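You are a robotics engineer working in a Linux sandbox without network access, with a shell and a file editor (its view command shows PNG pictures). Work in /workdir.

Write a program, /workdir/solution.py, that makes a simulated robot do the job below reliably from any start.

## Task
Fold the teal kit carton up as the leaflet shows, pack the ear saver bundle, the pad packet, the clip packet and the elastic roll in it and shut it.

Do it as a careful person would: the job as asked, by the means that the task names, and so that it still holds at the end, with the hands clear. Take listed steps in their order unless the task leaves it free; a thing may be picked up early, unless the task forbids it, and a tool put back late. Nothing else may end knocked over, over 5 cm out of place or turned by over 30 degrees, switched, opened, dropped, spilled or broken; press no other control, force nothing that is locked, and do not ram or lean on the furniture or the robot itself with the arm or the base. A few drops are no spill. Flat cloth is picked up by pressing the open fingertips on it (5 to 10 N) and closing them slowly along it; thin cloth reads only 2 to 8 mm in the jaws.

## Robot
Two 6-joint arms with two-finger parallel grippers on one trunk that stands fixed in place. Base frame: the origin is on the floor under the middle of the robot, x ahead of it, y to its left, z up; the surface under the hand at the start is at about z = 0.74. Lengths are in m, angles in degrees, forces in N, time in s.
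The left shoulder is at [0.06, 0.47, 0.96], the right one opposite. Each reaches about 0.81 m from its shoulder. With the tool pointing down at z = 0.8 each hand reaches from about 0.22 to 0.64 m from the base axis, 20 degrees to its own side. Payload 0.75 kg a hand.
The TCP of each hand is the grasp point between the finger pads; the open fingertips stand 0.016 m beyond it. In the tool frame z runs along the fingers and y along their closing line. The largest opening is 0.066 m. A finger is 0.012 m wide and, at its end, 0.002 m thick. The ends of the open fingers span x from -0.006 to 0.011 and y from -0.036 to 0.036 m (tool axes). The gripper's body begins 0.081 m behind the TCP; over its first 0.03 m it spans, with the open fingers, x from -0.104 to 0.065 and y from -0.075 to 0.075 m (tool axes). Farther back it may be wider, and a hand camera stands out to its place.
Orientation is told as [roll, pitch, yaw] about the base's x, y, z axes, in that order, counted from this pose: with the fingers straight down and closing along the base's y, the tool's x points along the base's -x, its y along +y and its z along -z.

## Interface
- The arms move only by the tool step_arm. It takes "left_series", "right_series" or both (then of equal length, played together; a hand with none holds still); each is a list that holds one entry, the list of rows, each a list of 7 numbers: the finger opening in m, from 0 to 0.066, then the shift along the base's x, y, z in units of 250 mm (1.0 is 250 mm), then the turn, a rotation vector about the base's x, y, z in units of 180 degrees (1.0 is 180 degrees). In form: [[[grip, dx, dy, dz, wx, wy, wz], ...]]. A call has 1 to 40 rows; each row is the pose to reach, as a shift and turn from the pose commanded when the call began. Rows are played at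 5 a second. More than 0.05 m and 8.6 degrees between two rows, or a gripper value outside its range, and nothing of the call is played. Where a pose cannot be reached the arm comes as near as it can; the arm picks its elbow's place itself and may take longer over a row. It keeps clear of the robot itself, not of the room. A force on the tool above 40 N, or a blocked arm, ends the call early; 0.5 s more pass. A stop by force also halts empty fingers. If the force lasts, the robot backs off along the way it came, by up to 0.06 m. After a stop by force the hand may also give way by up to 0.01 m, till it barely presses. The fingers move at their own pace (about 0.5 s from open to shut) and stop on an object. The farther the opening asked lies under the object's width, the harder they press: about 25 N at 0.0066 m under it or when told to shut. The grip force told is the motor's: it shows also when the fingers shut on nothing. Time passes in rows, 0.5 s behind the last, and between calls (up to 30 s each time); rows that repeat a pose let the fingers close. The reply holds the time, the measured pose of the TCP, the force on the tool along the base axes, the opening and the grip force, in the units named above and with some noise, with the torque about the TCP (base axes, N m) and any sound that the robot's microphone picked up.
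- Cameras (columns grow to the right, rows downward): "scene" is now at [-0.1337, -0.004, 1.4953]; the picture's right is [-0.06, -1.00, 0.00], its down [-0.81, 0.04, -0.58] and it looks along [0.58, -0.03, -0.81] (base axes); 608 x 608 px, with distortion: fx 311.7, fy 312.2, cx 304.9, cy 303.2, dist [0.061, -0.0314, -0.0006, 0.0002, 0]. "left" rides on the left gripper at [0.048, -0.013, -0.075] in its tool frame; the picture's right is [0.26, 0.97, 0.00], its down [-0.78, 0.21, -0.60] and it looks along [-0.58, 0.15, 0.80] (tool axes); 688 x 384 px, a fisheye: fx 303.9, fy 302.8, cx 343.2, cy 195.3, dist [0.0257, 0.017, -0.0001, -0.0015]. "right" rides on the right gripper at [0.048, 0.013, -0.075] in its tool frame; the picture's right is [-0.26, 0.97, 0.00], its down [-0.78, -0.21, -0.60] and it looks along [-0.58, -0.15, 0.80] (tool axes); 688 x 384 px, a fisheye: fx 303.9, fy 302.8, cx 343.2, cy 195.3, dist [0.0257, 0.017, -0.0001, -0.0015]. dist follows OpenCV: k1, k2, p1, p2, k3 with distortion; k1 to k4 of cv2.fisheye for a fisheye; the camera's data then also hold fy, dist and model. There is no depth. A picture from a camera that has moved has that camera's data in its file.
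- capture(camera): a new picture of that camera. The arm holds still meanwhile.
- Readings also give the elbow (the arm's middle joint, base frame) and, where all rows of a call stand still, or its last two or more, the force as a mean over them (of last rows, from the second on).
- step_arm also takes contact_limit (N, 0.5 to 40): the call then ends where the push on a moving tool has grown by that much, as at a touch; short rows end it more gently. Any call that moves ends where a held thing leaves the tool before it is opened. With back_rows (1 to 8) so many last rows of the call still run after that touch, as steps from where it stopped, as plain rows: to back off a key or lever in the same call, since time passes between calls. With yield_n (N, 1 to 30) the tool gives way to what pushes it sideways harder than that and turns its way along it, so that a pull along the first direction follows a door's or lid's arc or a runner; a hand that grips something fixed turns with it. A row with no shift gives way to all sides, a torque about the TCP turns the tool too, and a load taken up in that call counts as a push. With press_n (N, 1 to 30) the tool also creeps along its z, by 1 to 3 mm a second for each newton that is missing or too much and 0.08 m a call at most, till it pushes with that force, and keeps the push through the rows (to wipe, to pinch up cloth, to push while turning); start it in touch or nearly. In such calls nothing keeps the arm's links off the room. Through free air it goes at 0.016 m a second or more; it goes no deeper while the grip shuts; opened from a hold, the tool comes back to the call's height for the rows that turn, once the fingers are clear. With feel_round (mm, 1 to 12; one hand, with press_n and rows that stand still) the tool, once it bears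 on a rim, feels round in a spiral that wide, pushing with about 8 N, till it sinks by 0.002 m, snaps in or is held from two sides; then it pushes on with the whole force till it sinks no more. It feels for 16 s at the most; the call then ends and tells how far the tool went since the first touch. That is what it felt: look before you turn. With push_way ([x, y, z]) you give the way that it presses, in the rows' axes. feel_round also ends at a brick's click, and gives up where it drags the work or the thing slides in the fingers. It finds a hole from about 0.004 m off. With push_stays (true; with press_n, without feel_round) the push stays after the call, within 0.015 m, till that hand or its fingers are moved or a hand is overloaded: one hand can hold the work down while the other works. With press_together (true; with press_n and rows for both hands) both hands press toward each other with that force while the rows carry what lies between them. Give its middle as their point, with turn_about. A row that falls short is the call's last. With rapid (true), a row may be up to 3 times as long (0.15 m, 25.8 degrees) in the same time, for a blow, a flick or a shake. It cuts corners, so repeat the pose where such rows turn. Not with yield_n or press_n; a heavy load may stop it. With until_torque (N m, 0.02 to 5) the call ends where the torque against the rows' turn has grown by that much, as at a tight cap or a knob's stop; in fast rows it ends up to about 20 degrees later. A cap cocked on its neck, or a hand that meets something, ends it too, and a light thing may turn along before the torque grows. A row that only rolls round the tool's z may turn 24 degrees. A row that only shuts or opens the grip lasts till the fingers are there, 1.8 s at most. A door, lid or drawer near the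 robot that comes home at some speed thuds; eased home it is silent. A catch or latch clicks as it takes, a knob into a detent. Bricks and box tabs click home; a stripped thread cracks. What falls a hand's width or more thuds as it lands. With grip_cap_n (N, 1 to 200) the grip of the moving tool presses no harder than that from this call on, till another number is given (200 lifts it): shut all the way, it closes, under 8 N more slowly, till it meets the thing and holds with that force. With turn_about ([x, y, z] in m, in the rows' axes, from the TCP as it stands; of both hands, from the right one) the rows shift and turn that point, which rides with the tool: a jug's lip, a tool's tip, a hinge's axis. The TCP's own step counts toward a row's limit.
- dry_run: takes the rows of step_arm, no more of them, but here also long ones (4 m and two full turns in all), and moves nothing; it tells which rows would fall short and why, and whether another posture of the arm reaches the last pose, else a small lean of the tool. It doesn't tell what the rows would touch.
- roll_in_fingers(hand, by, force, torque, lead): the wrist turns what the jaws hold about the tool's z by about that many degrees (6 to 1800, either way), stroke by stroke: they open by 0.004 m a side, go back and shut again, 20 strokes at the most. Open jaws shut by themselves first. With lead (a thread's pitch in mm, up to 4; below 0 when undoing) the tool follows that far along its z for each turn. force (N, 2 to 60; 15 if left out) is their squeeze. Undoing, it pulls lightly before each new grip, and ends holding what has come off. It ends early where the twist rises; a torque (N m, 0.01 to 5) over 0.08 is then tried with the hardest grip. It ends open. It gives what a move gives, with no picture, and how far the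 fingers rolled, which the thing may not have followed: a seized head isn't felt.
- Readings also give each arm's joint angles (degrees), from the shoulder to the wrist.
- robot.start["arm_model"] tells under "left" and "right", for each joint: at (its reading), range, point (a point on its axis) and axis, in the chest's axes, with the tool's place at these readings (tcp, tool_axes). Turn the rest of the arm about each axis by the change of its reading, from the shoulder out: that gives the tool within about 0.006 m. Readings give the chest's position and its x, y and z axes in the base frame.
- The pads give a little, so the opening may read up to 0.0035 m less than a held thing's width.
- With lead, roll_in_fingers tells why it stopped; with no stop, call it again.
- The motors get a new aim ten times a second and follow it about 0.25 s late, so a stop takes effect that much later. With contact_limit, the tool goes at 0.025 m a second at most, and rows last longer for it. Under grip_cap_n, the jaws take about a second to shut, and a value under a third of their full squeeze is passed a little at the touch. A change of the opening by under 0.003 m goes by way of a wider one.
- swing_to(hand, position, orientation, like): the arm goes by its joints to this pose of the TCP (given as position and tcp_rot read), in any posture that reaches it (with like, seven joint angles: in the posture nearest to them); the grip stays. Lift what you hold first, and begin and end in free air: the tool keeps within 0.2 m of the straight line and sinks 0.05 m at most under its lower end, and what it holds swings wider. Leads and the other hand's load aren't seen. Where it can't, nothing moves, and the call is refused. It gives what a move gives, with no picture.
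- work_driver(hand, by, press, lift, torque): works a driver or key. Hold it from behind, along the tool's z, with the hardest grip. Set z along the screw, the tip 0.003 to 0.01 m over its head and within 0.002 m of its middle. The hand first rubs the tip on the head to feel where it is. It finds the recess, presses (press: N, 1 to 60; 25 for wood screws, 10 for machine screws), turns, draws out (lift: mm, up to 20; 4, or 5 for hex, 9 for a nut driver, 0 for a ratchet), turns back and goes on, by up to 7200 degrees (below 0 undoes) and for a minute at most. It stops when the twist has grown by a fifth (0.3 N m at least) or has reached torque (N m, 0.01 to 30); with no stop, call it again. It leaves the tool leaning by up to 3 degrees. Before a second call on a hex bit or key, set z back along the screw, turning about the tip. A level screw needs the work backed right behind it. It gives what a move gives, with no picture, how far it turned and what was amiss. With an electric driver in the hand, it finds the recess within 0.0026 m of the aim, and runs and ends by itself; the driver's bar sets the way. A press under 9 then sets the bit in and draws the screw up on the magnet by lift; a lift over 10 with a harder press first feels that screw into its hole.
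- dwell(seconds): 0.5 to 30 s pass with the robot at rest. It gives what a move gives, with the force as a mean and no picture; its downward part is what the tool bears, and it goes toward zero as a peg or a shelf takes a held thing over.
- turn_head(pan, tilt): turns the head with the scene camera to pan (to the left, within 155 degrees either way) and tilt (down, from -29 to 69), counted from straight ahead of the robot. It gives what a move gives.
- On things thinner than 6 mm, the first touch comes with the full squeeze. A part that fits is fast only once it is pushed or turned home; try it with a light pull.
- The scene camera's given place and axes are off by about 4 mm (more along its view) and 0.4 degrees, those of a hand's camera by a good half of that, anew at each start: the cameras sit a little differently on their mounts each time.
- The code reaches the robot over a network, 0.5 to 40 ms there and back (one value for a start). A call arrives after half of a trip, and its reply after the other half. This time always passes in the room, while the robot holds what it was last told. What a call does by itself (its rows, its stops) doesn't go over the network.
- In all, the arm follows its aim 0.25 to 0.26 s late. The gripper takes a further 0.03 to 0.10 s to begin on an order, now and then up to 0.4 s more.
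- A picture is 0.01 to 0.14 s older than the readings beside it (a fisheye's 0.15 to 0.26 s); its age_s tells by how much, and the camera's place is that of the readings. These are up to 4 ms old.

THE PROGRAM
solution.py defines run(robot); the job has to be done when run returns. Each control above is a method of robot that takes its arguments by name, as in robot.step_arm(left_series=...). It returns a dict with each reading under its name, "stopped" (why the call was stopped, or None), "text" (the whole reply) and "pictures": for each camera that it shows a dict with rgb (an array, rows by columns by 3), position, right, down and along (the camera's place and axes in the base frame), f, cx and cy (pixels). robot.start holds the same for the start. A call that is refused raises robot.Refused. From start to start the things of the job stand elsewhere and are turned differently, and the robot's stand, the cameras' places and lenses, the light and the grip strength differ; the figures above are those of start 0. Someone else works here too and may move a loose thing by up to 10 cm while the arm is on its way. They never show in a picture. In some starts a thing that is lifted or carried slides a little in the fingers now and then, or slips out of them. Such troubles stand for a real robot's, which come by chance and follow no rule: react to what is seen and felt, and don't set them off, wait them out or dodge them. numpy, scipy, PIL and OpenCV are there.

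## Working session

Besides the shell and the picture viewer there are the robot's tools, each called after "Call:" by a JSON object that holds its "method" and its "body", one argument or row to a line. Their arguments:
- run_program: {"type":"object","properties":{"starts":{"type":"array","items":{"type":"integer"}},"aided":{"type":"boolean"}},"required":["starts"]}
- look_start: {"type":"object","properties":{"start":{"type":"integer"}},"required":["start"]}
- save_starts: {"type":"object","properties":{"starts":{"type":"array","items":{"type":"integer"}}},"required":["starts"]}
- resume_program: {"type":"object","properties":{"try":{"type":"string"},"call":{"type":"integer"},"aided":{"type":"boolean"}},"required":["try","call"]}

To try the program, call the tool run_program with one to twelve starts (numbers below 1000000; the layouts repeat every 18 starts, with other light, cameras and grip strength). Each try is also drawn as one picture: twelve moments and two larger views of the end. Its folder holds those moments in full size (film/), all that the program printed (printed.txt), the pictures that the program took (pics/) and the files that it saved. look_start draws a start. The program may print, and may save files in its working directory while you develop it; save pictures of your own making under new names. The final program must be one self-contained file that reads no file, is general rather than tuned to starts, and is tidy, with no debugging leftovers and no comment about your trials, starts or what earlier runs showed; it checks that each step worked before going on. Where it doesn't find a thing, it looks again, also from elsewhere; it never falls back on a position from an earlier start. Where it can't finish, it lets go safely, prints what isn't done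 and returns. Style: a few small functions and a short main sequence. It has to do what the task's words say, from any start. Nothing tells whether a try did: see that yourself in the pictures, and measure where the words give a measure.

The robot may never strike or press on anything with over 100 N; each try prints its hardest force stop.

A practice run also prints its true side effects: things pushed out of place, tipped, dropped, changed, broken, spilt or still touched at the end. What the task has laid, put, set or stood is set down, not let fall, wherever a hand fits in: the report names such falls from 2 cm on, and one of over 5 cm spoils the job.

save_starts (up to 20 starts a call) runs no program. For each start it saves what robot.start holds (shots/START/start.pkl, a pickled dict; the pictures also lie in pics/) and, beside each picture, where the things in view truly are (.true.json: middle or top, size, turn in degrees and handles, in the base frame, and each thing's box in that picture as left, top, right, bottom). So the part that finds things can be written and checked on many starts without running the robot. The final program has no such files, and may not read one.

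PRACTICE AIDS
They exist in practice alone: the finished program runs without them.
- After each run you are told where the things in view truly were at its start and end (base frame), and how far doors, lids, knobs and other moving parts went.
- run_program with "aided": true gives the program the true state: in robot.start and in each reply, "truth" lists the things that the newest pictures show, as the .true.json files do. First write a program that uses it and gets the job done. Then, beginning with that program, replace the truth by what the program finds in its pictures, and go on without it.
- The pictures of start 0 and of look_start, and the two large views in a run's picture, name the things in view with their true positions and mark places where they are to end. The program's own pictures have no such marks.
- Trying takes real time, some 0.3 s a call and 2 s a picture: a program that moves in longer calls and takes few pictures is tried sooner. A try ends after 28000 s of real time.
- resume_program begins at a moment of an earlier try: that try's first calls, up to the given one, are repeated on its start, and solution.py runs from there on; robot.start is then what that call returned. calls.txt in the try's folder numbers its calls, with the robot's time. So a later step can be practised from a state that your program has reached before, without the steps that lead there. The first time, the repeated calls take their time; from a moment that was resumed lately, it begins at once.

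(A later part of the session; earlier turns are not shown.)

```bash
cd /workdir; cat src/e_fold.py
```

```text
# ---------------------------------------------------------------- holding and shifting the carton

def hold_down(hand, carton, along, lean, force=22):
    """Pins the carton's floor to the table, with the hand leaning out of the other one's way."""
    hand.press(carton.at(0, along, CARD), tool(toward(-UP, -Y if hand.side == 'left' else Y, lean), Y), force)
    rep(hand, 'hold')  # DEBUG


def draw(bench, along, place, within, force):
    """Draws a point of the flat blank's middle line to where it is at that place, with the right fingertips on it."""
    hand = bench.right
    for _ in range(6):
        carton = bench.survey(max(0.03, along))
        way = place.at(0, along, 0) - carton.at(0, along, 0)
        if np.linalg.norm(way) < within:
            return
        hold_down(hand, carton, along, 20 * (along < 0), force)
        hand.go(hand.aim.but(tip=hand.aim.tip + way, push=hand.aim.push + unit(way) * force / 2), step=0.008)
        rep(hand, 'slid')  # DEBUG
        hand.rise(0.02)
    raise Failed('the blank would not slide')


def side_grip(carton, side, along, lean):
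    return Aim(carton.at(SIDE * side, along, 0.009), leaning(-carton.axes[:, 1], lean), 0.04)


def take_side(hand, grip):
    hand.go(grip.moved(UP * 0.07), grip)
    return hand.shut() > 0.001


def leave_side(hand):
    hand.open(0.04)
    hand.rise(0.07)


def bring(bench, place, within):
    """Draws the carton by a side wall to a place, unless it lies within that distance of it."""
    hand = bench.right
    for _ in range(4):
        carton = bench.carton
        if carton.distance(place) < within:
            return carton
        bench.stand_by(bench.left)
        side = FAR if carton.origin[0] < 0.39 else NEAR
        if take_side(hand, side_grip(carton, side, 0.04, 25)):
            hand.go(side_grip(place, side, 0.04, 25).but(gap=0.0), step=0.012, swing=3)
            bench.carton = place.folded(carton.folds)
        leave_side(hand)
        rep(hand, 'brought')  # DEBUG
        bench.survey()
    raise Failed('the carton would not stay in its place')


# ---------------------------------------------------------------- the side walls and their ears

FLAT_PLACE, FOLDING_PLACE, PACKING_PLACE = Carton(0.422, -0.15), Carton(0.386, -0.12), Carton(0.378, -0.02)


def at_ear(carton, side, angle, roll=0, outside=0, down=0, squeeze=0.0):
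    """The right hand across a back ear, with its outer fingertip so many mm outside the edge and the side wall at that angle."""
    out, raised = carton.axes[:, 0] * side, carton.folded({('side', side): angle, ('ear', side, BACK): 0})
    tip = raised.on(('side', side), np.array([(0.148 + outside / 1000) * side, 0.118, -CARD / 2]))
    return Aim(tip, tool(toward(-UP, out, angle + roll), toward(out, UP, angle + roll) * side), 0.0482, side, -UP * down, squeeze)


def break_crease(bench, side):
    """Bends a flat side wall up by both edges of its ear, with one finger in the slit beside that."""
    hand = bench.right
    for outside in (11, 11, 14, 17, 20):
        hand.go(at_ear(bench.carton, side, 0, -6, outside).moved(UP * 0.075))
        bench.locate(hand)
        aim = partial(at_ear, bench.carton, side)
        hand.go(aim(0, -6, outside).moved(UP * 0.008), step=0.015)
        hand.go(aim(0, -6, outside, 6), step=0.002)
        table = hand.error()[2]
        hand.go(aim(0, -6, outside).moved(UP * (table + 0.002)), aim(0, -6, -3).moved(UP * table), step=0.002)
        rep(hand, 'edge %.1f' % (table * 1000))  # DEBUG
        hand.go(aim(0, 0, -3, 10), swing=2)
        hand.go(aim(0, 0, 0, 8, 0.01), wait=2, cap=200)
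        held = hand.width > 0.045 and hand.grip > 15
        rep(hand, 'grip')  # DEBUG
        if held:
            hand.go(*[aim(angle, squeeze=0.01) for angle in (15, 30, 45, 52, 52, 52, 35, 18)], swing=5)
            held = hand.width > 0.043
            rep(hand, 'bent')  # DEBUG
        hand.go(hand.aim.but(squeeze=0.0))
        hand.go(hand.aim.moved(-hand.aim.axes[:, 2] * 0.02), hand.aim.moved(UP * 0.07), step=0.008)
        rep(hand, 'free')  # DEBUG
        if held:
            bench.carton = bench.carton.folded({('side', side): 17})
            return
        bench.locate(hand, ('side', side))
        if bench.carton.folds['side', side] > 9:
            return
    raise Failed('a side wall would not bend')


class Fork:
    """The open hand astride a half-raised side wall: one fingertip pins the floor, the other works the wall's edge."""

    ALONG = 0.02

    def __init__(self, hand, carton, side):
        self.hand, self.side, self.out = hand, side, carton.axes[:, 0] * side
        self.pin, self.low = carton.at((SIDE - 0.007) * side, self.ALONG, CARD), carton.folds['side', side] < 25

    def aim(self, roll, gap, force, squeeze=0.0):
        axes = tool(toward(-UP, self.out, roll), toward(self.out, UP, roll) * self.side)
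        return Aim(self.pin.copy(), axes, gap, -self.side, -UP * force, squeeze)

    def above(self, height=0.075):
        return self.aim(0, 0.066, 0).moved(UP * height)

    def follow(self):
        self.pin += self.out * ((self.hand.here().point(-self.side, self.hand.width) - self.pin) @ self.out)

    def nip(self):
        gap = min(0.06, self.hand.width - 0.006)
        self.hand.go(self.aim(0, gap, 15, gap), wait=4, cap=10)
        self.follow()
        rep(self.hand, 'nip')  # DEBUG
        return self.hand.width

    def rock(self):
        """Rocks the nipped edge up over the pinning finger and lets it spring back; tells whether the edge came along."""
        hand, aim = self.hand, self.aim
        hand.go(aim(48, hand.width, 17, 0.013), cap=14)
        rep(hand, 'top')  # DEBUG
        self.follow()
        held, gap, wide = hand.grip > 5, hand.width, min(0.066, hand.width + 0.016)
        hand.go(aim(20, gap, 14, 0.003), *[aim(12, wide, 12)] * 2, aim(0, wide, 15), cap=10)
        return held

    def close_in(self):
        """Closes the jaws on the half-raised wall while rocking it past upright; tells whether they now hold it."""
        hand, aim = self.hand, self.aim
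        first, *gaps = np.linspace(0.74 * WALL, 0.006, 6)
        hand.go(*[aim(0, first, 14, 0.003)] * 3, aim(25, first, 15, 0.006),
                *[aim(min(46, 32 + 7 * i), gap, 14, 0.004) for i, gap in enumerate(gaps)],
                aim(46, CARD, 12, CARD), wait=3, cap=27)
        rep(hand, 'face')  # DEBUG
        self.follow()
        hand.go(aim(0, CARD, 4, CARD))
        return hand.holds_card()

    def take(self):
        """Works the wall up until the jaws hold it upright; tells whether they do."""
        self.hand.go(self.above(0.008), step=0.015)
        self.hand.go(self.aim(0, 0.066, 13), step=0.002)
        self.pin[2] += self.hand.error()[2]
        for _ in range(4):
            gap = self.nip()
            if gap < 0.7 * WALL:
                break
            if not self.rock() and self.low and gap > 0.8 * WALL:
                return False
        return gap > 0.001 and self.close_in()

    def carry(self, place):
        self.out = place.axes[:, 0] * self.side
        self.pin[:2] = place.at((SIDE - CARD / 2) * self.side, self.ALONG, 0)[:2]
        self.hand.go(self.aim(0, CARD, 2, CARD), step=0.012, swing=3)
        rep(self.hand, 'carried')  # DEBUG

    def let_go(self):
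        gaps = np.minimum(self.hand.width + np.array([0.01, 0.02, 0.032]), 0.066)
        self.hand.go(*[self.aim(0, gap, 4) for gap in gaps], self.aim(0, gaps[-1], 0).moved(UP * 0.008))

    def crease(self):
        """Steps back from the wall and presses it nearly flat, so that it springs back to upright."""
        hand, aim = self.hand, self.aim
        self.pin -= self.out * (WALL - 0.007)
        hand.go(self.above(0.008))
        hand.go(aim(0, 0.066, 15), step=0.003)
        stages = [aim(roll, gap / 1000, 15) for roll, gap in [(0, 60), (3, 54), (10, 50), (22, 47), (34, 43)]]
        stages += [aim(44, gap, 15) for gap in np.linspace(0.039, 0.018, 6)]
        hand.go(*stages, wait=22, cap=14)
        rep(hand, 'over')  # DEBUG
        hand.go(*stages[::-1], stages[0].moved(UP * 0.003))


def stand_up(bench, side, place):
    """Folds a side wall up, draws the carton by it to a place and creases the wall there, until it is seen to stand."""
    hand, wall = bench.right, ('side', side)
    for _ in range(8):
        hand.go(Fork(hand, bench.carton, side).above())
        if bench.locate(hand, wall) > 0.03:
            continue
        if bench.carton.folds[wall] > 77:
            return
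        fork = Fork(hand, bench.carton, side)
        held = fork.take()
        if held:
            fork.carry(place)
            bench.carton = place.folded({**bench.carton.folds, wall: 85})
        fork.let_go()
        if held:
            fork.crease()
        hand.rise(0.07)
        rep(hand, 'rest')  # DEBUG
    raise Failed('a side wall would not stand')


def fold_sides(bench):
    draw(bench, -0.085, FLAT_PLACE, 0.01, 12)
    hold_down(bench.left, bench.carton, -0.085, 35, 11)
    draw(bench, 0.14, FLAT_PLACE, 0.012, 19)
    bench.left.go(bench.left.aim.but(push=-UP * 22))
    for side in (FAR, NEAR):
        break_crease(bench, side)
    bench.left.rise()
    bench.stand_by(bench.left)
    stand_up(bench, NEAR, Carton(0.378, -0.16, 178))
    stand_up(bench, FAR, FOLDING_PLACE)


# The inner fingertip's way at an ear: mm inward from its crease and along the side wall, and the gap. First the outer
# finger bends the ear square; then the inner one gets behind it and pinches it against the side wall.
BEND = [(34, 40, 62), (62, 42, 62), (80, 38, 62), (94, 27, 62), (101, 12, 62), (101, 0, 62)]
PINCH = [(92, 30, 62), (72, 54, 62), (24, 54, 62), (30, 32, 62), (38, 18, 62), (42, 5, 62), (41, -10, 56), (35, -22, 44),
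         (26, -27, 31), (16, -28, 19), (5, -28, 5)]


def fold_ear(bench, hand, side, end):
    """Folds an ear so far round that it springs back to square, or at the front, where it must not stand inward, to less."""
    ear = 'ear', side, end

    def aims(way):
        return [Aim(bench.carton.at((98.3 - across) * side / 1000, (98.3 + along) * end / 1000, 0.018),
                    leaning(-bench.carton.axes[:, 1] * end, 35), gap / 1000, -side * end) for across, along, gap in way]

    for _ in range(3):
        bend, pinch = aims(BEND), aims(PINCH if end == BACK else PINCH[:-1])
        hand.go(bend[0].moved(UP * 0.065), bend[0])
        hand.go(*bend[1:], *pinch, step=0.012, wait=2, cap=27)
        rep(hand, 'ear over')  # DEBUG
        hand.go(*pinch[:3:-1], pinch[3].moved(UP * 0.075))
        rep(hand, 'ear rest')  # DEBUG
        bench.carton = bench.carton.folded({ear: 88})
        bench.locate(hand, ear)
        if bench.carton.folds[ear] > 68:
            return
    raise Failed('an ear would not fold')


def fold_ears(bench):
    for hand, end in ((bench.right, BACK), (bench.left, FRONT)):
        carton = bring(bench, FOLDING_PLACE, 0.02 if end == BACK else 0.035)
        hand.go(Aim(carton.at(0, 0.17 * end, 0.1), leaning(-carton.axes[:, 1] * end, 25), 0.066))
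        hold_down(hand.other, carton, -0.05 * end, 27)
        bench.locate(hand)
        for side in (FAR, NEAR):
            fold_ear(bench, hand, side, end)
        hand.other.rise()


# ---------------------------------------------------------------- the front wall

def astride_front(carton, ahead, height, lean, gap, pitch=0, down=0, squeeze=0):
    """The left hand across the front wall, with its inner fingertip so many mm outside the crease and over the table."""
    out = -carton.axes[:, 1]
    axes = tool(toward(-UP, -out, lean), toward(out, -UP, lean)) @ turn(Y, -pitch)
    return Aim(carton.at(pitch / 1500, -END - ahead / 1000, height / 1000), axes, gap / 1000, -1, -UP * down, squeeze / 1000)


def front_grip(carton, down=3, lean=0):
    return astride_front(carton, -8.3, 14, lean, 10 - 0.8 * min(lean, 0), 15, down, 30)


# The inner fingertip's ways at the front wall: mm outside the crease and over the table, lean, gap, pitch and push.
# A crease gives the more easily the farther it has been, so the wall's narrow top and its foot are each bent once first.
UNDER_EDGE = [(130, 80, 42, 0), (135, 30, 42, 0), (128, 6, 42, 0), (96, 6, 42, 0)]
CURL = [(94, 26, 45, 0), (84, 42, 36, 0), (66, 48, 18, 0), (48, 50, 15, 0), (28, 44, 15, 0), (90, 65, 40, 0)]
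UNDER_WALL = [(78, 90, 50, 66), (32, 56, 50, 66), (-9, 56, 50, 66)]
LIFT = [(-14, 70, 50, 66, 0, -7), *[(-19, 84, 54, 66, 0, -7)] * 10, (0, 100, 54, 66), (75, 108, 50, 66)]
RAISE = [(105, 70, 44, 0), (90, 30, 44, 0), (58, 7, 44, 0), (44, 9, 44, 0), (33, 21, 44, 0, 0, -5), (19, 34, 44, 0, 0, -2),
         *[(-6, 40, 44, 0)] * 20, (90, 55, 44, 0)]
ROLL = [(72, 50, 45, 0), (52, 46, 45, 0), (38, 56, 45, 26), (22, 58, 45, 50), (7, 60, 45, 48), (-7, 69, 45, 48), (-23, 76, 45, 51, 5),
        (-38, 73, 44, 56, 10), (-44, 58, 27, 51, 15, 3), *[(-44, 44, 15, 45, 15, 10)] * 3, (-37, 30, 5, 36, 15, 8),
        (-26, 20, 0, 26, 15, 2), (-17, 16, 0, 18, 15)]


def along_front(bench, way, step=0.008):
    bench.left.go(*[astride_front(bench.carton, *stage) for stage in way], step=step, swing=min(7, 500 * step), cap=200)


def get_under_front(bench, way):
    """Lifts the carton by a side wall while the left fingers go the last of this way; tells whether they are under it."""
    right = bench.right
    along_front(bench, way[:-1], 0.02)
    held = take_side(right, side_grip(bench.carton, NEAR, -0.025, 0))
    if held:
        right.go(right.aim.moved(UP * 0.036), step=0.007)
        along_front(bench, way[-1:], 0.015)
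        rep(bench.left, 'under')  # DEBUG
        right.go(right.aim.moved(-UP * 0.033), step=0.007)
    leave_side(right)
    rep(bench.left, 'down')  # DEBUG
    return bench.locate(right) < 0.02 and held


def bend_front(bench, way, panel, under=None):
    """Bends one crease of the front panels from below, so that it stays half folded, and looks whether it does."""
    if not under or get_under_front(bench, under):
        hold_down(bench.right, bench.carton, 0.04, 28, 25)
        along_front(bench, way)
        rep(bench.left, 'bent')  # DEBUG
        bench.carton = bench.carton.folded({panel: 45})
        bench.right.rise()
    else:
        bench.left.go(bench.left.aim.moved(-bench.left.aim.axes[:, 2] * 0.1))
    bench.survey(0.02, panel)


def roll_in(bench):
    """Rolls the bent panels over the ears and down inside; tells whether the left hand now has them pinched."""
    left, right = bench.hands
    hold_down(right, bench.carton, 0.04, 28, 25)
    along_front(bench, [(75, 85, 45, 66)], 0.025)
    if bench.locate(left) < 0.02:
        along_front(bench, ROLL)
        rep(left, 'rolled')  # DEBUG
        left.go(*[front_grip(bench.carton, 0)] * 3, front_grip(bench.carton, -6, 10), step=0.004, swing=3, wait=3)
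        rep(left, 'pinch')  # DEBUG
    right.rise(0.1)
    if 0.006 < left.width < 0.024:
        return True
    left.open(0.066)
    left.rise(0.1)
    along_front(bench, [(90, 120, 45, 66)], 0.025)
    bench.survey(0.02, 'front', 'top', 'inner')
    return False


def roll_front_wall(bench):
    """Rolls the front panels over the ears; the left hand keeps them pinched and draws the carton to its packing place."""
    for _ in range(9):
        folds = bring(bench, FOLDING_PLACE, 0.035).folds
        if folds['front'] + folds['top'] < 28:
            bend_front(bench, CURL, 'top', UNDER_EDGE)
        elif folds['front'] < 13:
            bend_front(bench, LIFT + RAISE, 'front', UNDER_WALL)
        elif folds['front'] < 28:
            bend_front(bench, RAISE, 'front')
        elif roll_in(bench):
            bench.carton = PACKING_PLACE.folded({**folds, 'front': 90, 'top': 85, 'inner': 95})
            return bench.left.go(front_grip(bench.carton), step=0.012, swing=3)
    raise Failed('the front wall would not roll over')


def leave_front(bench):
    bench.left.open(0.04)
    bench.left.go(astride_front(bench.carton, -36, 80, 0, 66, 15))
    bench.locate(bench.left)


def seat_front(hand, carton):
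    hand.press(carton.at(0.01, -0.098, 0.057), leaning(carton.axes[:, 1], 0), 28)
    rep(hand, 'seated')  # DEBUG
    hand.rise(0.03)


def take_front(hand, carton):
    hand.go(*[astride_front(carton, -25, height, 0, 45, 15) for height in (80, 14)])
    hand.go(front_grip(carton), wait=3, cap=200)


def shear_front(bench, lean):
    """Sets the side walls upright, which lowers their ears, and shears the doubled wall so that its inner half sinks."""
    left, right = bench.hands
    bench.locate(right)
    carton = bench.carton = bench.carton.folded({('side', NEAR): 90, ('side', FAR): 90})
    left.go(astride_front(carton, -10, 12, 0, 13, 15))
    for side in (FAR, NEAR):
        take_side(right, side_grip(carton, side, 0.04, 25))
        right.go(right.aim.but(push=-UP * 10, axes=turn(carton.axes[:, 1], side * lean / 4) @ right.aim.axes))
        leave_side(right)
        rep(right, 'squared')  # DEBUG
    left.go(front_grip(carton), wait=3, cap=200)
    left.go(front_grip(carton, 2 - lean, lean), swing=3)
    rep(left, 'shear')  # DEBUG
    left.go(front_grip(carton, 14), swing=3)
    rep(left, 'back')  # DEBUG


def lock_tabs(bench):
    """Works the inner wall down until both its tabs are heard to click home."""
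    def locked():
        return sum(hand.clicks for hand in bench.hands) >= 2

    for attempt, lean in enumerate((-13, -16, -20, -16)):
        shear_front(bench, lean)
        if attempt and not locked():
            bench.stand_by(bench.right)
            leave_front(bench)
            seat_front(bench.left, bench.carton)
            take_front(bench.left, bench.carton)
        if locked():
            return
    raise Failed('the tabs would not click home')


# ---------------------------------------------------------------- the back wall and the lid

WORKING_SLOPE = 58


def behind_lid(carton, wall, lid, along=0.054, lean=None):
    """The open right hand with its upper finger on the lid and, unless a lean is given, its lower on the back wall."""
    back = carton.axes[:, 1]
    lean = lean or np.degrees(np.arccos(along * np.sin(np.radians(lid)) / 0.066 + 0.01))
    tip = carton.folded({'back': wall, 'lid': lid}).on('lid', np.array([0, END + WALL + along, -CARD / 2]))
    return Aim(tip, tool(toward(-UP, -back, lean), toward(-back, UP, lean)), 0.066, 1)


def under_lid(carton, slope, along=0.368):
    """The open right hand with its lower fingertip under the end of the lid, which rises at that slope."""
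    return behind_lid(carton, slope, 0, along - END - WALL, min(55, 90 - slope)).but(finger=-1)


def astride_lid(carton, slope=WORKING_SLOPE, name='lid', fold=0, across=0.0, along=0.31, gap=0.066, roll=0, slant=0):
    """The right hand round the lid, a wing or the flap from the lid's end, with its lower finger on the outer face."""
    raised = carton.folded({'back': slope, 'lid': 0, name: fold})
    axes = raised.frames[0][list(PANELS).index(name)]
    tip = raised.on(name, np.array([across, along, -CARD / 2 - 0.0145 * abs(np.sin(np.radians(roll)))]))
    side = np.sign(across)
    return Aim(tip, axes @ turn(Y, roll * side) @ turn(UP, -slant * side) @ tool(-Y, UP), gap, -1, squeeze=gap * (gap < 0.007))


def catch_lid(hand, carton):
    """Goes round the lid's end and lifts the lid on the lower finger."""
    hand.go(*[under_lid(carton, *stage) for stage in [(50, 0.45), (30, 0.46), (11, 0.45), (11,), (24,), (36,), (48,)]], astride_lid(carton))
    rep(hand, 'caught')  # DEBUG


def get_under_lid(bench):
    """Tips the carton by the front wall in the left hand, so that a right finger gets under the lid's end."""
    (left, right), carton = bench.hands, bench.carton
    right.go(under_lid(carton, 25, 0.45), under_lid(carton, 10, 0.45))
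    left.go(front_grip(carton), front_grip(carton, 0, 10).moved(UP * 0.01), swing=3)
    rep(left, 'tipped')  # DEBUG
    right.go(under_lid(carton, 10), step=0.012)
    left.go(front_grip(carton, 2, 3), swing=3)
    bench.carton = carton.folded({'back': 6, 'lid': 4})
    leave_front(bench)


def raise_back_wall(bench):
    """Presses the front wall home, pins the floor and pulls the back wall upright by the lid."""
    left, right = bench.hands
    for _ in range(3):
        get_under_lid(bench)
        carton = bench.carton
        seat_front(left, carton)
        hold_down(left, carton, -0.01, 18, 26)
        right.go(under_lid(carton, 24), astride_lid(carton, 26))
        right.go(astride_lid(carton, 30, gap=CARD), wait=3, cap=200)
        rep(right, 'lid held')  # DEBUG
        if right.holds_card():
            right.go(*[astride_lid(carton, slope, fold=-slope / 10, along=0.312, gap=CARD) for slope in range(40, 97, 8)], wait=5)
            bench.view()  # DEBUG
            rep(right, 'upright')  # DEBUG
            return right.go(*[astride_lid(carton, slope, gap=0.02) for slope in (78, 68, WORKING_SLOPE)])
        right.go(astride_lid(carton, 30), astride_lid(carton, 30, along=0.42))
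        left.rise()
        bench.locate(left)
        take_front(left, bench.carton)
    raise Failed('the lid would not come up')


def twist_wing(hand, carton, side):
    """Takes a wing and turns it inward; tells whether it was in the jaws."""
    def aim(fold, gap=CARD):
        return astride_lid(carton, name=('wing', side), fold=fold, across=0.119 * side, along=0.312, gap=gap, slant=22)

    hand.go(aim(0, 0.03))
    hand.go(aim(0), wait=3, cap=200)
    rep(hand, 'wing held')  # DEBUG
    held = hand.holds_card()
    if held:
        hand.go(*[aim(fold) for fold in [*range(10, 141, 10), *[140] * 10, 120, 100, 80]])
    hand.open(0.03)
    rep(hand, 'free')  # DEBUG
    catch_lid(hand, carton)
    return held


# The lower finger's way under the lid while the upper one presses a wing flat: mm inside the crease, roll and gap.
FLATTEN = [(20, 0, 66), (8, 20, 66), (8, 42, 66), (10, 52, 56), (15, 42, 46), (20, 26, 39), (24, 12, 27), (25, 4, 15), (25, 0, 6)]


def flatten_wing(hand, carton, side):
    """Presses a raised wing flat on the lid, so that it springs back to lean inward; returns how thick both then were."""
    aims = [astride_lid(carton, across=(WING - inside / 1000) * side, gap=gap / 1000, roll=roll) for inside, roll, gap in FLATTEN]
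    hand.go(aims[0])
    hand.go(*[aim for aim in aims[1:] for _ in range(2)], step=0.008, wait=15)
    rep(hand, 'flat')  # DEBUG
    thickness = hand.width
    hand.go(*[aims[0]] * 4, astride_lid(carton))
    rep(hand, 'rest')  # DEBUG
    return thickness


def fold_wing(bench, side):
    hand, thickness = bench.right, 0.0
    for enough in (0.007, 0.009, 0.012, 0.012):
        if thickness > CARD or twist_wing(hand, bench.carton, side):
            thickness = flatten_wing(hand, bench.carton, side)
        bench.carton = bench.carton.folded({'back': WORKING_SLOPE, 'lid': 0, ('wing', side): 98})
        if CARD < thickness < enough:
            return bench.locate(hand)
        bench.locate(hand, ('wing', side))
    raise Failed('a wing of the lid would not fold')


def fold_flap(bench):
    """Turns the flap in so far that it will still spring against the front wall and hold the lid shut."""
    hand, carton = bench.right, bench.carton

    def aim(fold, gap=CARD):
        return astride_lid(carton, 45 - fold / 4, 'flap', fold, along=0.358, gap=gap)

    for _ in range(3):
        hand.go(astride_lid(carton), aim(0, 0.03))
        hand.go(aim(0), wait=3)
        rep(hand, 'flap held')  # DEBUG
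        if hand.holds_card():
            hand.go(*[aim(fold) for fold in [*range(15, 136, 15), *[135] * 7, 115, 95, 70]])
        hand.open(0.04)
        hand.rise(0.08)
        rep(hand, 'flap rest')  # DEBUG
        bench.carton = carton.folded({'back': 20, 'lid': 0, 'flap': 70})
        bench.locate(hand, 'back', 'lid', 'flap')
        if bench.carton.folds['flap'] > 40:
            return bench.left.rise()
        catch_lid(hand, carton)
    raise Failed('the flap of the lid would not fold')


def fold_lid(bench):
    for side in (FAR, NEAR):
        fold_wing(bench, side)
    fold_flap(bench)
```

```bash
cd /workdir; cat src/a_arm.py src/b_carton.py src/b_kit.py
```

```text
"""Folds the teal kit carton as its leaflet shows, packs the four parts of the kit in it and shuts it."""
import re
from collections import namedtuple
from contextlib import suppress
from functools import cached_property, partial
from itertools import islice, product

import cv2
import numpy as np
from scipy import ndimage
from scipy.optimize import least_squares
from scipy.spatial import cKDTree
from scipy.spatial.transform import Rotation

X, Y, UP = np.eye(3)
TABLE = 0.74


class Failed(Exception):
    """A step could not be done."""


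# ---------------------------------------------------------------- geometry

def unit(v):
    return np.asarray(v, float) / np.linalg.norm(v)


def turn(axis, degrees):
    return Rotation.from_rotvec(np.radians(degrees) * np.asarray(axis, float)).as_matrix()


def toward(a, b, degrees):
    """Direction a, turned by so many degrees toward the direction b that is square to it."""
    return a * np.cos(np.radians(degrees)) + b * np.sin(np.radians(degrees))


def tool(along, closing):
    """Tool axes with the fingers pointing along one direction and closing along another."""
    z = unit(along)
    y = unit(closing - z * (closing @ z))
    return np.stack([np.cross(y, z), y, z], 1)


def leaning(heading, lean):
    """Tool axes with the fingers pointing down and, by lean degrees, toward a level heading."""
    return tool(toward(-UP, heading, lean), np.cross(UP, heading))


# ---------------------------------------------------------------- arms

DOWN = np.diag([-1.0, 1.0, -1.0])
SHOULDER = {'left': np.array([0.06, 0.47, 0.96]), 'right': np.array([0.06, -0.47, 0.96])}
DECK = np.array([0.187, 0, 0.842])
UPPER_ARM, FOREARM, WRIST_TO_TCP, TCP_TO_TIP, ELBOW_BEND = 0.30585, 0.3, 0.1998, 0.016, 11.227
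FLANGE = turn(Y, -90) @ DOWN
JOINT_STIFFNESS = np.array([145, 265, 227, 100, 100, 10.4])
EASY_JOINTS = np.array([[-120, -70, 30, -170, 15, -162], [120, 66, 142, 170, 122, 162]])


def links(side, q):
    """For joint angles q: the TCP, the tool axes, and each joint's axis and place."""
    waist = turn(UP, q[0])
    forearm = waist @ turn(Y, q[1] + q[2] - 90)
    rolled = forearm @ turn(X, q[3])
    axes = rolled @ turn(Y, q[4]) @ turn(X, q[5]) @ FLANGE
    elbow = SHOULDER[side] + toward(UP, waist[:, 0], q[1] + ELBOW_BEND) * UPPER_ARM
    wrist = elbow + forearm[:, 0] * FOREARM
    hinges = np.array([UP, waist[:, 1], waist[:, 1], forearm[:, 0], rolled[:, 1], axes[:, 2]])
    return wrist + axes[:, 2] * WRIST_TO_TCP, axes, hinges, np.array([SHOULDER[side]] * 2 + [elbow] + [wrist] * 3)


def forward(side, q):
    return links(side, q)[:2]


def inverse(side, tcp, axes):
    wrist = tcp - axes[:, 2] * WRIST_TO_TCP - SHOULDER[side]
    out = np.hypot(*wrist[:2])
    far = min(np.linalg.norm(wrist), UPPER_ARM + FOREARM - 1e-4)
    waist = np.degrees(np.arctan2(wrist[1], wrist[0]))
    rise = np.arccos((UPPER_ARM ** 2 + far ** 2 - FOREARM ** 2) / (2 * UPPER_ARM * far))
    inner = np.arccos((UPPER_ARM ** 2 + FOREARM ** 2 - far ** 2) / (2 * UPPER_ARM * FOREARM))
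    shoulder = np.degrees(np.arctan2(out, wrist[2]) - rise) - ELBOW_BEND
    elbow = 180 - np.degrees(inner) + ELBOW_BEND
    m = (turn(UP, waist) @ turn(Y, shoulder + elbow - 90)).T @ axes @ FLANGE.T
    hand = np.arctan2(m[1, 0], -m[2, 0]), np.arccos(np.clip(m[0, 0], -1, 1)), np.arctan2(m[0, 1], m[0, 2])
    return np.array([waist, shoulder, elbow, *np.degrees(hand)])


def lag(side, q, motion=0.0, push=np.zeros(3)):
    """Degrees by which the soft joints stay off their command, from weight, friction and a push at the tips."""
    tcp, axes, hinges, places = links(side, q)
    upper, fore = np.sin(np.radians(q[1] + ELBOW_BEND)), np.sin(np.radians(q[1] + q[2]))
    hand = hinges @ np.cross(UP, axes[:, 2])
    sag = np.array([0, 1.03 * upper + 0.78 * fore, 0.38 * fore, 0, 0, 0]) + hand * [0, 0.12, 0.21, 0.19, 0.13, 0]
    friction = np.array([0.16, 0.57 + 0.42 * sag[1], 0.4 + 0.09 * sag[2], 0.14, 0.23, 0.19])
    torque = np.cross(hinges, tcp + axes[:, 2] * TCP_TO_TIP - places) @ push
    return sag - motion * friction - np.degrees(torque / JOINT_STIFFNESS)


def within_a_row(start, goal):
    """The pose nearest to goal that one row may reach from start."""
    shift, spin = goal[0] - start[0], Rotation.from_matrix(goal[1] @ start[1].T).as_rotvec()
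    return (start[0] + shift / max(1, np.linalg.norm(shift) / 0.048),
            Rotation.from_rotvec(spin / max(1, np.linalg.norm(spin) / 0.14)).as_matrix() @ start[1])


class Aim:
    """Where a fingertip is to be: finger -1 or 1, or 0 for the middle between them.

    The jaws are expected to stand at gap and are told to go to gap less squeeze.
    """

    def __init__(self, tip, axes, gap=0.0, finger=0, push=np.zeros(3), squeeze=0.0):
        self.tip, self.axes, self.gap = np.asarray(tip, float), axes, gap
        self.finger, self.push, self.squeeze = finger, push, squeeze

    def but(self, **changes):
        return Aim(**{**vars(self), **changes})

    def moved(self, shift):
        return self.but(tip=self.tip + shift, push=np.zeros(3))

    def point(self, finger, gap):
        return self.tip + self.axes[:, 1] * (finger * gap - self.finger * self.gap) / 2

    def joints(self, side):
        return inverse(side, self.point(0, 0) - self.axes[:, 2] * TCP_TO_TIP, self.axes)

    def steps_to(self, goal, step, swing):
        start = self.point(goal.finger, goal.gap)
        spin = Rotation.from_matrix(goal.axes @ self.axes.T).as_rotvec()
        count = 1 + int(max(np.linalg.norm(goal.tip - start) / step, np.degrees(np.linalg.norm(spin)) / swing,
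                            np.linalg.norm(goal.push - self.push) / 5))
        return [goal.but(tip=start + (goal.tip - start) * f, push=self.push + (goal.push - self.push) * f,
                         axes=Rotation.from_rotvec(spin * f).as_matrix() @ self.axes)
                for f in np.arange(1, count + 1) / count]


class Hand:
    """One arm, moved by the true place of its fingertips."""

    def __init__(self, robot, side):
        self.robot, self.side, self.reply = robot, side, robot.start
        self.offsets = np.zeros(6)
        self.aim = self.here().but(gap=np.clip(self.width, 0, 0.066))
        self.command = self.other = None
        self.clicks = 0

    @property
    def width(self):
        return self.reply[self.side + '_width']

    @property
    def grip(self):
        return self.reply[self.side + '_grip_force']

    def holds_card(self):
        return 0.001 < self.width < 0.005

    def read_joints(self):
        axes = Rotation.from_euler('xyz', self.reply[self.side + '_tcp_rot'], degrees=True).as_matrix() @ DOWN
        return inverse(self.side, np.array(self.reply[self.side + '_position']), axes)

    def here(self):
        tcp, axes = forward(self.side, self.read_joints() + self.offsets)
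        return Aim(tcp + axes[:, 2] * TCP_TO_TIP, axes, self.width)

    def error(self):
        """How far the fingertip stays off its aim."""
        return self.here().point(self.aim.finger, self.aim.gap) - self.aim.tip

    def leeway(self, aim):
        """The degrees that the most strained joint has to spare at an aim."""
        q = aim.joints(self.side)
        return np.minimum(q - EASY_JOINTS[0], EASY_JOINTS[1] - q).min()

    def swing(self, aim):
        """Goes to the aim by the joints, which also makes the arm's commanded pose known."""
        q = aim.joints(self.side)
        tcp, axes = forward(self.side, q - self.offsets - lag(self.side, q))
        angles = Rotation.from_matrix(axes @ DOWN).as_euler('xyz', degrees=True)
        self.reply = self.other.reply = self.robot.swing_to(hand=self.side, position=tcp.tolist(),
                                                            orientation=angles.tolist())
        self.command = tcp, axes
        self.aim = self.aim.but(tip=aim.point(0, 0), axes=aim.axes, finger=0, push=np.zeros(3))
        return not self.reply['stopped']

    def row(self, pose, gap):
        origin, axes = self.command
        return [float(np.clip(gap, 0, 0.066)), *((pose[0] - origin) / 0.25).tolist(),
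                *(Rotation.from_matrix(pose[1] @ axes.T).as_rotvec() / np.pi).tolist()]

    def route(self, start, goal, step, swing):
        """The aims from start to goal, the way round that the wrist can turn."""
        first, last = start.joints(self.side), goal.joints(self.side)
        if abs(last - first)[5] < 120:
            return start.steps_to(goal, step, swing)
        middle = goal.but(tip=(start.tip + goal.tip) / 2, axes=forward(self.side, (first + last) / 2)[1])
        return start.steps_to(middle, step, swing) + middle.steps_to(goal, step, swing)

    def can_reach(self, aim):
        """Whether the joints have leeway at the aim and the robot lets the hand come down on it."""
        above = aim.moved(UP * 0.075)
        if self.leeway(aim) < 0 or abs(above.joints(self.side)[5]) > EASY_JOINTS[1, 5]:
            return False
        rows = [self.row(forward(self.side, stage.joints(self.side) - self.offsets), aim.gap)
                for stage in self.route(self.aim, above, 1, 180) + [aim]]
        return 'fall short' not in self.robot.dry_run(**{self.side + '_series': [rows]})['text']

    def play(self, aims, **options):
        """Plays one row for each aim and returns how many of them are done with."""
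        joints = np.array([aim.joints(self.side) for aim in [self.aim] + aims])
        motion = np.clip(np.diff(joints, axis=0) / 0.03, -1, 1)
        arrived = np.flatnonzero(~motion[1:].any(1)) + 1
        motion[arrived] = motion[arrived - 1]
        rows, pose = [], self.command
        for q, moving, aim in zip(joints[1:], motion, aims):
            pose = within_a_row(pose, forward(self.side, q - self.offsets - lag(self.side, q, moving, aim.push)))
            rows.append(self.row(pose, aim.gap - aim.squeeze))
        self.reply = self.other.reply = self.robot.step_arm(**{self.side + '_series': [rows]}, **options)
        self.clicks += self.reply.get('heard', '').count('click')
        short = next((text for key, text in self.reply.items() if 'out of reach' in key), None)
        if not self.reply['stopped'] and not short:
            self.aim, self.command = aims[-1], pose
            return len(aims)
        say('STOP', len(rows), (self.reply['stopped'] or short)[:80])  # DEBUG
        row = re.search(r'row (\d+)', self.reply['stopped'] or short)
        last = min(int(row[1]), len(aims)) if row else len(aims)
        self.aim, held = aims[last - 1], self.other.aim
        self.take_stock()
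        if held.push.any():
            self.other.go(held)
        return last if short else last - 1

    def take_stock(self):
        """Makes the commanded poses of both arms known again, since a stop of either resets both."""
        for clear in (0, 0, 0.004, 0.01):
            with suppress(self.robot.Refused):
                if self.swing(self.here().moved((X + UP) * clear)) and self.other.swing(self.other.here()):
                    return
        raise Failed('the arms keep stopping')

    def go(self, *goals, step=0.025, swing=7, wait=0, cap=None):
        """Moves through the goals, waits so many rows at the last, and carries on after a jolt has stopped it."""
        aims = []
        for start, goal in zip((self.aim,) + goals, goals):
            aims += self.route(start, goal, step, swing)
        aims += aims[-1:] * (2 + wait)
        stops = 0
        while aims:
            done = self.play(aims[:40], **({'grip_cap_n': cap} if cap else {}))
            stopped, aims = done < len(aims[:40]), aims[done:]
            if stopped:
                stops += 1
                if stops > 4:
                    raise Failed(f'the {self.side} arm is blocked')
                aims = self.aim.steps_to(aims[0], step, swing) + aims[1:]

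    def rise(self, height=0.08):
        self.go(self.aim.moved(UP * 0.002), self.aim.moved(UP * height))

    def shut(self, force=27):
        self.go(self.aim.but(tip=self.aim.point(0, 0), finger=0, gap=0.0), wait=3, cap=force)
        return self.width

    def open(self, gap):
        self.go(self.aim.but(tip=self.aim.point(0, 0), finger=0, gap=gap, squeeze=0.0))

    def press(self, point, axes, force=22):
        """Sets the shut fingers on a point and leaves them pressing down there."""
        aim = Aim(point, axes)
        self.go(aim.moved(UP * 0.08), aim.moved(UP * 0.006))
        self.go(aim.but(push=-UP * force), step=0.003)



# ---------------------------------------------------------------- the carton

SIDE, END, WALL, WING, CARD = 0.0965, 0.1016, 0.0533, 0.092, 0.003
NEAR, FAR, BACK, FRONT = 1, -1, 1, -1


def mirrored(*half):
    return [*half, *[(-x, y) for x, y in half[::-1]]]


def blank():
    """Each panel's parent, a point of its crease, its way out from there and its outline, in mm on the flat blank."""
    yield 'base', None, (0, 0), X, mirrored((96.5, -101.6), (96.5, 101.7))
    for s in (NEAR, FAR):
        yield ('side', s), 'base', (96.5 * s, 0), X * s, np.multiply(
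            [(96.5, -98.3), (149.8, -98.3), (149.8, 98.3), (96.5, 98.3)], (s, 1))
        for e in (BACK, FRONT):
            yield ('ear', s, e), ('side', s), (0, 98.3 * e), Y * e, np.multiply(
                [(100.6, 98.3), (148, 98.3), (148, 138), (138, 157.6), (100.6, 157.6)], (s, e))
    yield 'front', 'base', (0, -101.6), -Y, mirrored((96.7, -101.6), (96.7, -154.5))
    yield 'top', 'front', (0, -154.5), -Y, mirrored((94.2, -154.5), (94, -161.3))
    yield 'inner', 'top', (0, -161.3), -Y, mirrored((94, -161.3), (91, -213), (71, -213), (69, -216), (38, -216), (36, -213))
    yield 'back', 'base', (0, 101.7), Y, mirrored((96.6, 101.7), (96.6, 154.8))
    yield 'lid', 'back', (0, 154.8), Y, mirrored((92, 154.8), (92, 347.8))
    for s in (NEAR, FAR):
        yield ('wing', s), 'lid', (92 * s, 0), X * s, np.multiply(
            [(92, 160.3), (103.7, 164.2), (116, 175), (126.5, 190), (136.8, 210.5), (136.8, 322.5), (92, 340)], (s, 1))
    yield 'flap', 'lid', (0, 347.8), Y, mirrored((87, 347.8), (75, 391.3))


Panel = namedtuple('Panel', 'parent crease out outline')
PANELS = {name: Panel(parent, np.r_[crease, 0] / 1000, out, np.pad(outline, [(0, 0), (0, 1)]) / 1000)
          for name, parent, crease, out, outline in blank()}


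def carries(name, other):
    return other is not None and (other == name or carries(name, PANELS[other].parent))


class Rim:
    """Points along the edges of all panels of the flat blank."""

    def __init__(self):
        self.chart = np.full((1300, 640), -1, np.int16)
        points, outward, panels = [], [], []
        for k, panel in enumerate(PANELS.values()):
            cv2.fillPoly(self.chart, [self.cells(panel.outline)], k)
            sense = np.sign(cv2.contourArea(self.cells(panel.outline), True))
            for a, b in zip(panel.outline, np.roll(panel.outline, -1, 0)):
                count = 1 + int(np.linalg.norm(b - a) / 0.003)
                points += list(np.linspace(a, b, 2 * count + 1)[1::2])
                outward += [np.cross(unit(b - a), UP) * sense] * count
                panels += [k] * count
        self.points, self.outward, self.panel = np.array(points), np.array(outward), np.array(panels)
        self.neighbour = self.panel_at(self.points + self.outward * 0.001)
        self.moved_by = np.array([[carries(name, other) for name in PANELS] for other in PANELS])[self.panel]

    @staticmethod
    def cells(points):
        return np.clip(points[..., :2] * 2000 + (320.5, 460.5), 0, (639, 1299)).astype(np.int32)

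    def panel_at(self, points):
        cells = self.cells(points)
        return self.chart[cells[..., 1], cells[..., 0]]


RIM = Rim()


class Carton:
    """Where the carton lies, with its x toward the near side and its y toward the lid, and how far each panel is folded."""

    def __init__(self, x, y, yaw=180.0, folds=()):
        self.origin, self.yaw, self.axes = np.array([x, y, TABLE]), yaw, turn(UP, yaw)
        self.folds = {**dict.fromkeys(PANELS, 0.0), **dict(folds)}

    def at(self, *point):
        return self.origin + self.axes @ point

    def on(self, name, point):
        """Where a point of a panel, given on the flat blank, is now."""
        axes, shift = (part[list(PANELS).index(name)] for part in self.frames)
        return axes @ point + shift

    def distance(self, other):
        return max(np.linalg.norm(self.at(0, y, 0) - other.at(0, y, 0)) for y in (-0.15, 0.25))

    def folded(self, folds):
        return Carton(*self.origin[:2], self.yaw, {**self.folds, **folds})

    def changed(self, x, y, yaw, *folds):
        """The carton shifted, turned and folded further by so much."""
        more = dict(zip(list(PANELS)[1:], folds))
        return Carton(*self.origin[:2] + (x, y), self.yaw + yaw, {k: a + more.get(k, 0) for k, a in self.folds.items()})

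    @cached_property
    def frames(self):
        """For each panel, the turn and the shift that take its points from the flat blank to where they are."""
        frames = {None: (self.axes, self.origin + UP * CARD / 2)}
        for name, panel in PANELS.items():
            axes, shift = frames[panel.parent]
            folded = axes @ turn(np.cross(panel.out, UP), self.folds[name])
            frames[name] = folded, shift + (axes - folded) @ panel.crease
        return tuple(np.array(part[1:]) for part in zip(*frames.values()))

    def outlines(self):
        return [panel.outline @ axes.T + shift for panel, axes, shift in zip(PANELS.values(), *self.frames)]

    def edges_seen_from(self, eye):
        """Which rim points bound a teal face for that eye, where they are, and which way is out of the face."""
        axes, shifts = self.frames
        eyes = np.einsum('kji,kj->ki', axes, eye - shifts)
        face = np.sign(eyes[:, 2])
        index = np.flatnonzero((RIM.neighbour < 0) | (face[RIM.neighbour] != face[RIM.panel]))
        k = RIM.panel[index]
        points = np.einsum('nij,nj->ni', axes[k], RIM.points[index] + np.outer(face[k], UP * CARD / 2)) + shifts[k]
        rays = (points - eye) @ axes
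        reach = -eyes[:, None, 2] / (rays[..., 2] + 1e-12)
        pierced = RIM.panel_at(eyes[:, None] + rays * reach[..., None]) == np.arange(len(axes))[:, None]
        seen = ~(pierced & (reach > 0) & (reach < 0.995)).any(0)
        return index[seen], points[seen], np.einsum('nij,nj->ni', axes[k], RIM.outward[index])[seen]

    def rates(self, index, points, slopes):
        """How a measure with these slopes at these rim points grows with each argument of changed."""
        axes, shifts = self.frames
        hinges = np.einsum('kij,kj->ki', axes, [np.cross(p.out, UP) if p.parent else UP for p in PANELS.values()])
        creases = np.einsum('kij,kj->ki', axes, [p.crease for p in PANELS.values()]) + shifts
        turning = np.cross(points, slopes) @ hinges.T - slopes @ np.cross(hinges, creases).T
        return np.c_[slopes[:, :2], np.radians(turning) * RIM.moved_by[index]]


# ---------------------------------------------------------------- the kit

def rectangle(length, width):
    return np.array([(1, 1, 0), (-1, 1, 0), (-1, -1, 0), (1, -1, 0)]) * (length / 2, width / 2, 0)


class Part(namedtuple('Part', 'name colour length width x y yaw', defaults=(0.42, 0.1, 0.0))):
    HEIGHT = 0.021

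    @property
    def middle(self):
        return np.array([self.x, self.y, TABLE])

    @property
    def round(self):
        return self.length == self.width

    def changed(self, x, y, yaw):
        return self._replace(x=self.x + x, y=self.y + y, yaw=self.yaw + yaw)

    def symmetries(self):
        """The same part, told with each yaw along which the hand can take it."""
        across = self._replace(length=self.width, width=self.length, yaw=self.yaw + 90)
        return [part.changed(0, 0, yaw) for part in (self, across) if part.width < 0.06
                for yaw in range(0, 360, 20 if self.round else 180)]

    def outlines(self):
        foot = rectangle(self.length, self.width)
        if self.round:
            foot = np.array([toward(X, Y, angle) for angle in range(0, 360, 20)]) * self.width / 2
        foot = foot @ turn(UP, self.yaw).T + self.middle
        return [np.r_[foot, foot + UP * self.HEIGHT]]


KIT = [Part('ear saver bundle', 'purple', 0.12, 0.024), Part('pad packet', 'yellow', 0.08, 0.048),
       Part('clip packet', 'green', 0.056, 0.04), Part('elastic roll', 'black', 0.05, 0.05)]
SLOTS = {'ear saver bundle': (0, -0.05, 0), 'pad packet': (-0.04, 0.018, 90),
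         'clip packet': (0.042, 0.054, 90), 'elastic roll': (0.04, -0.006, 90)}
```

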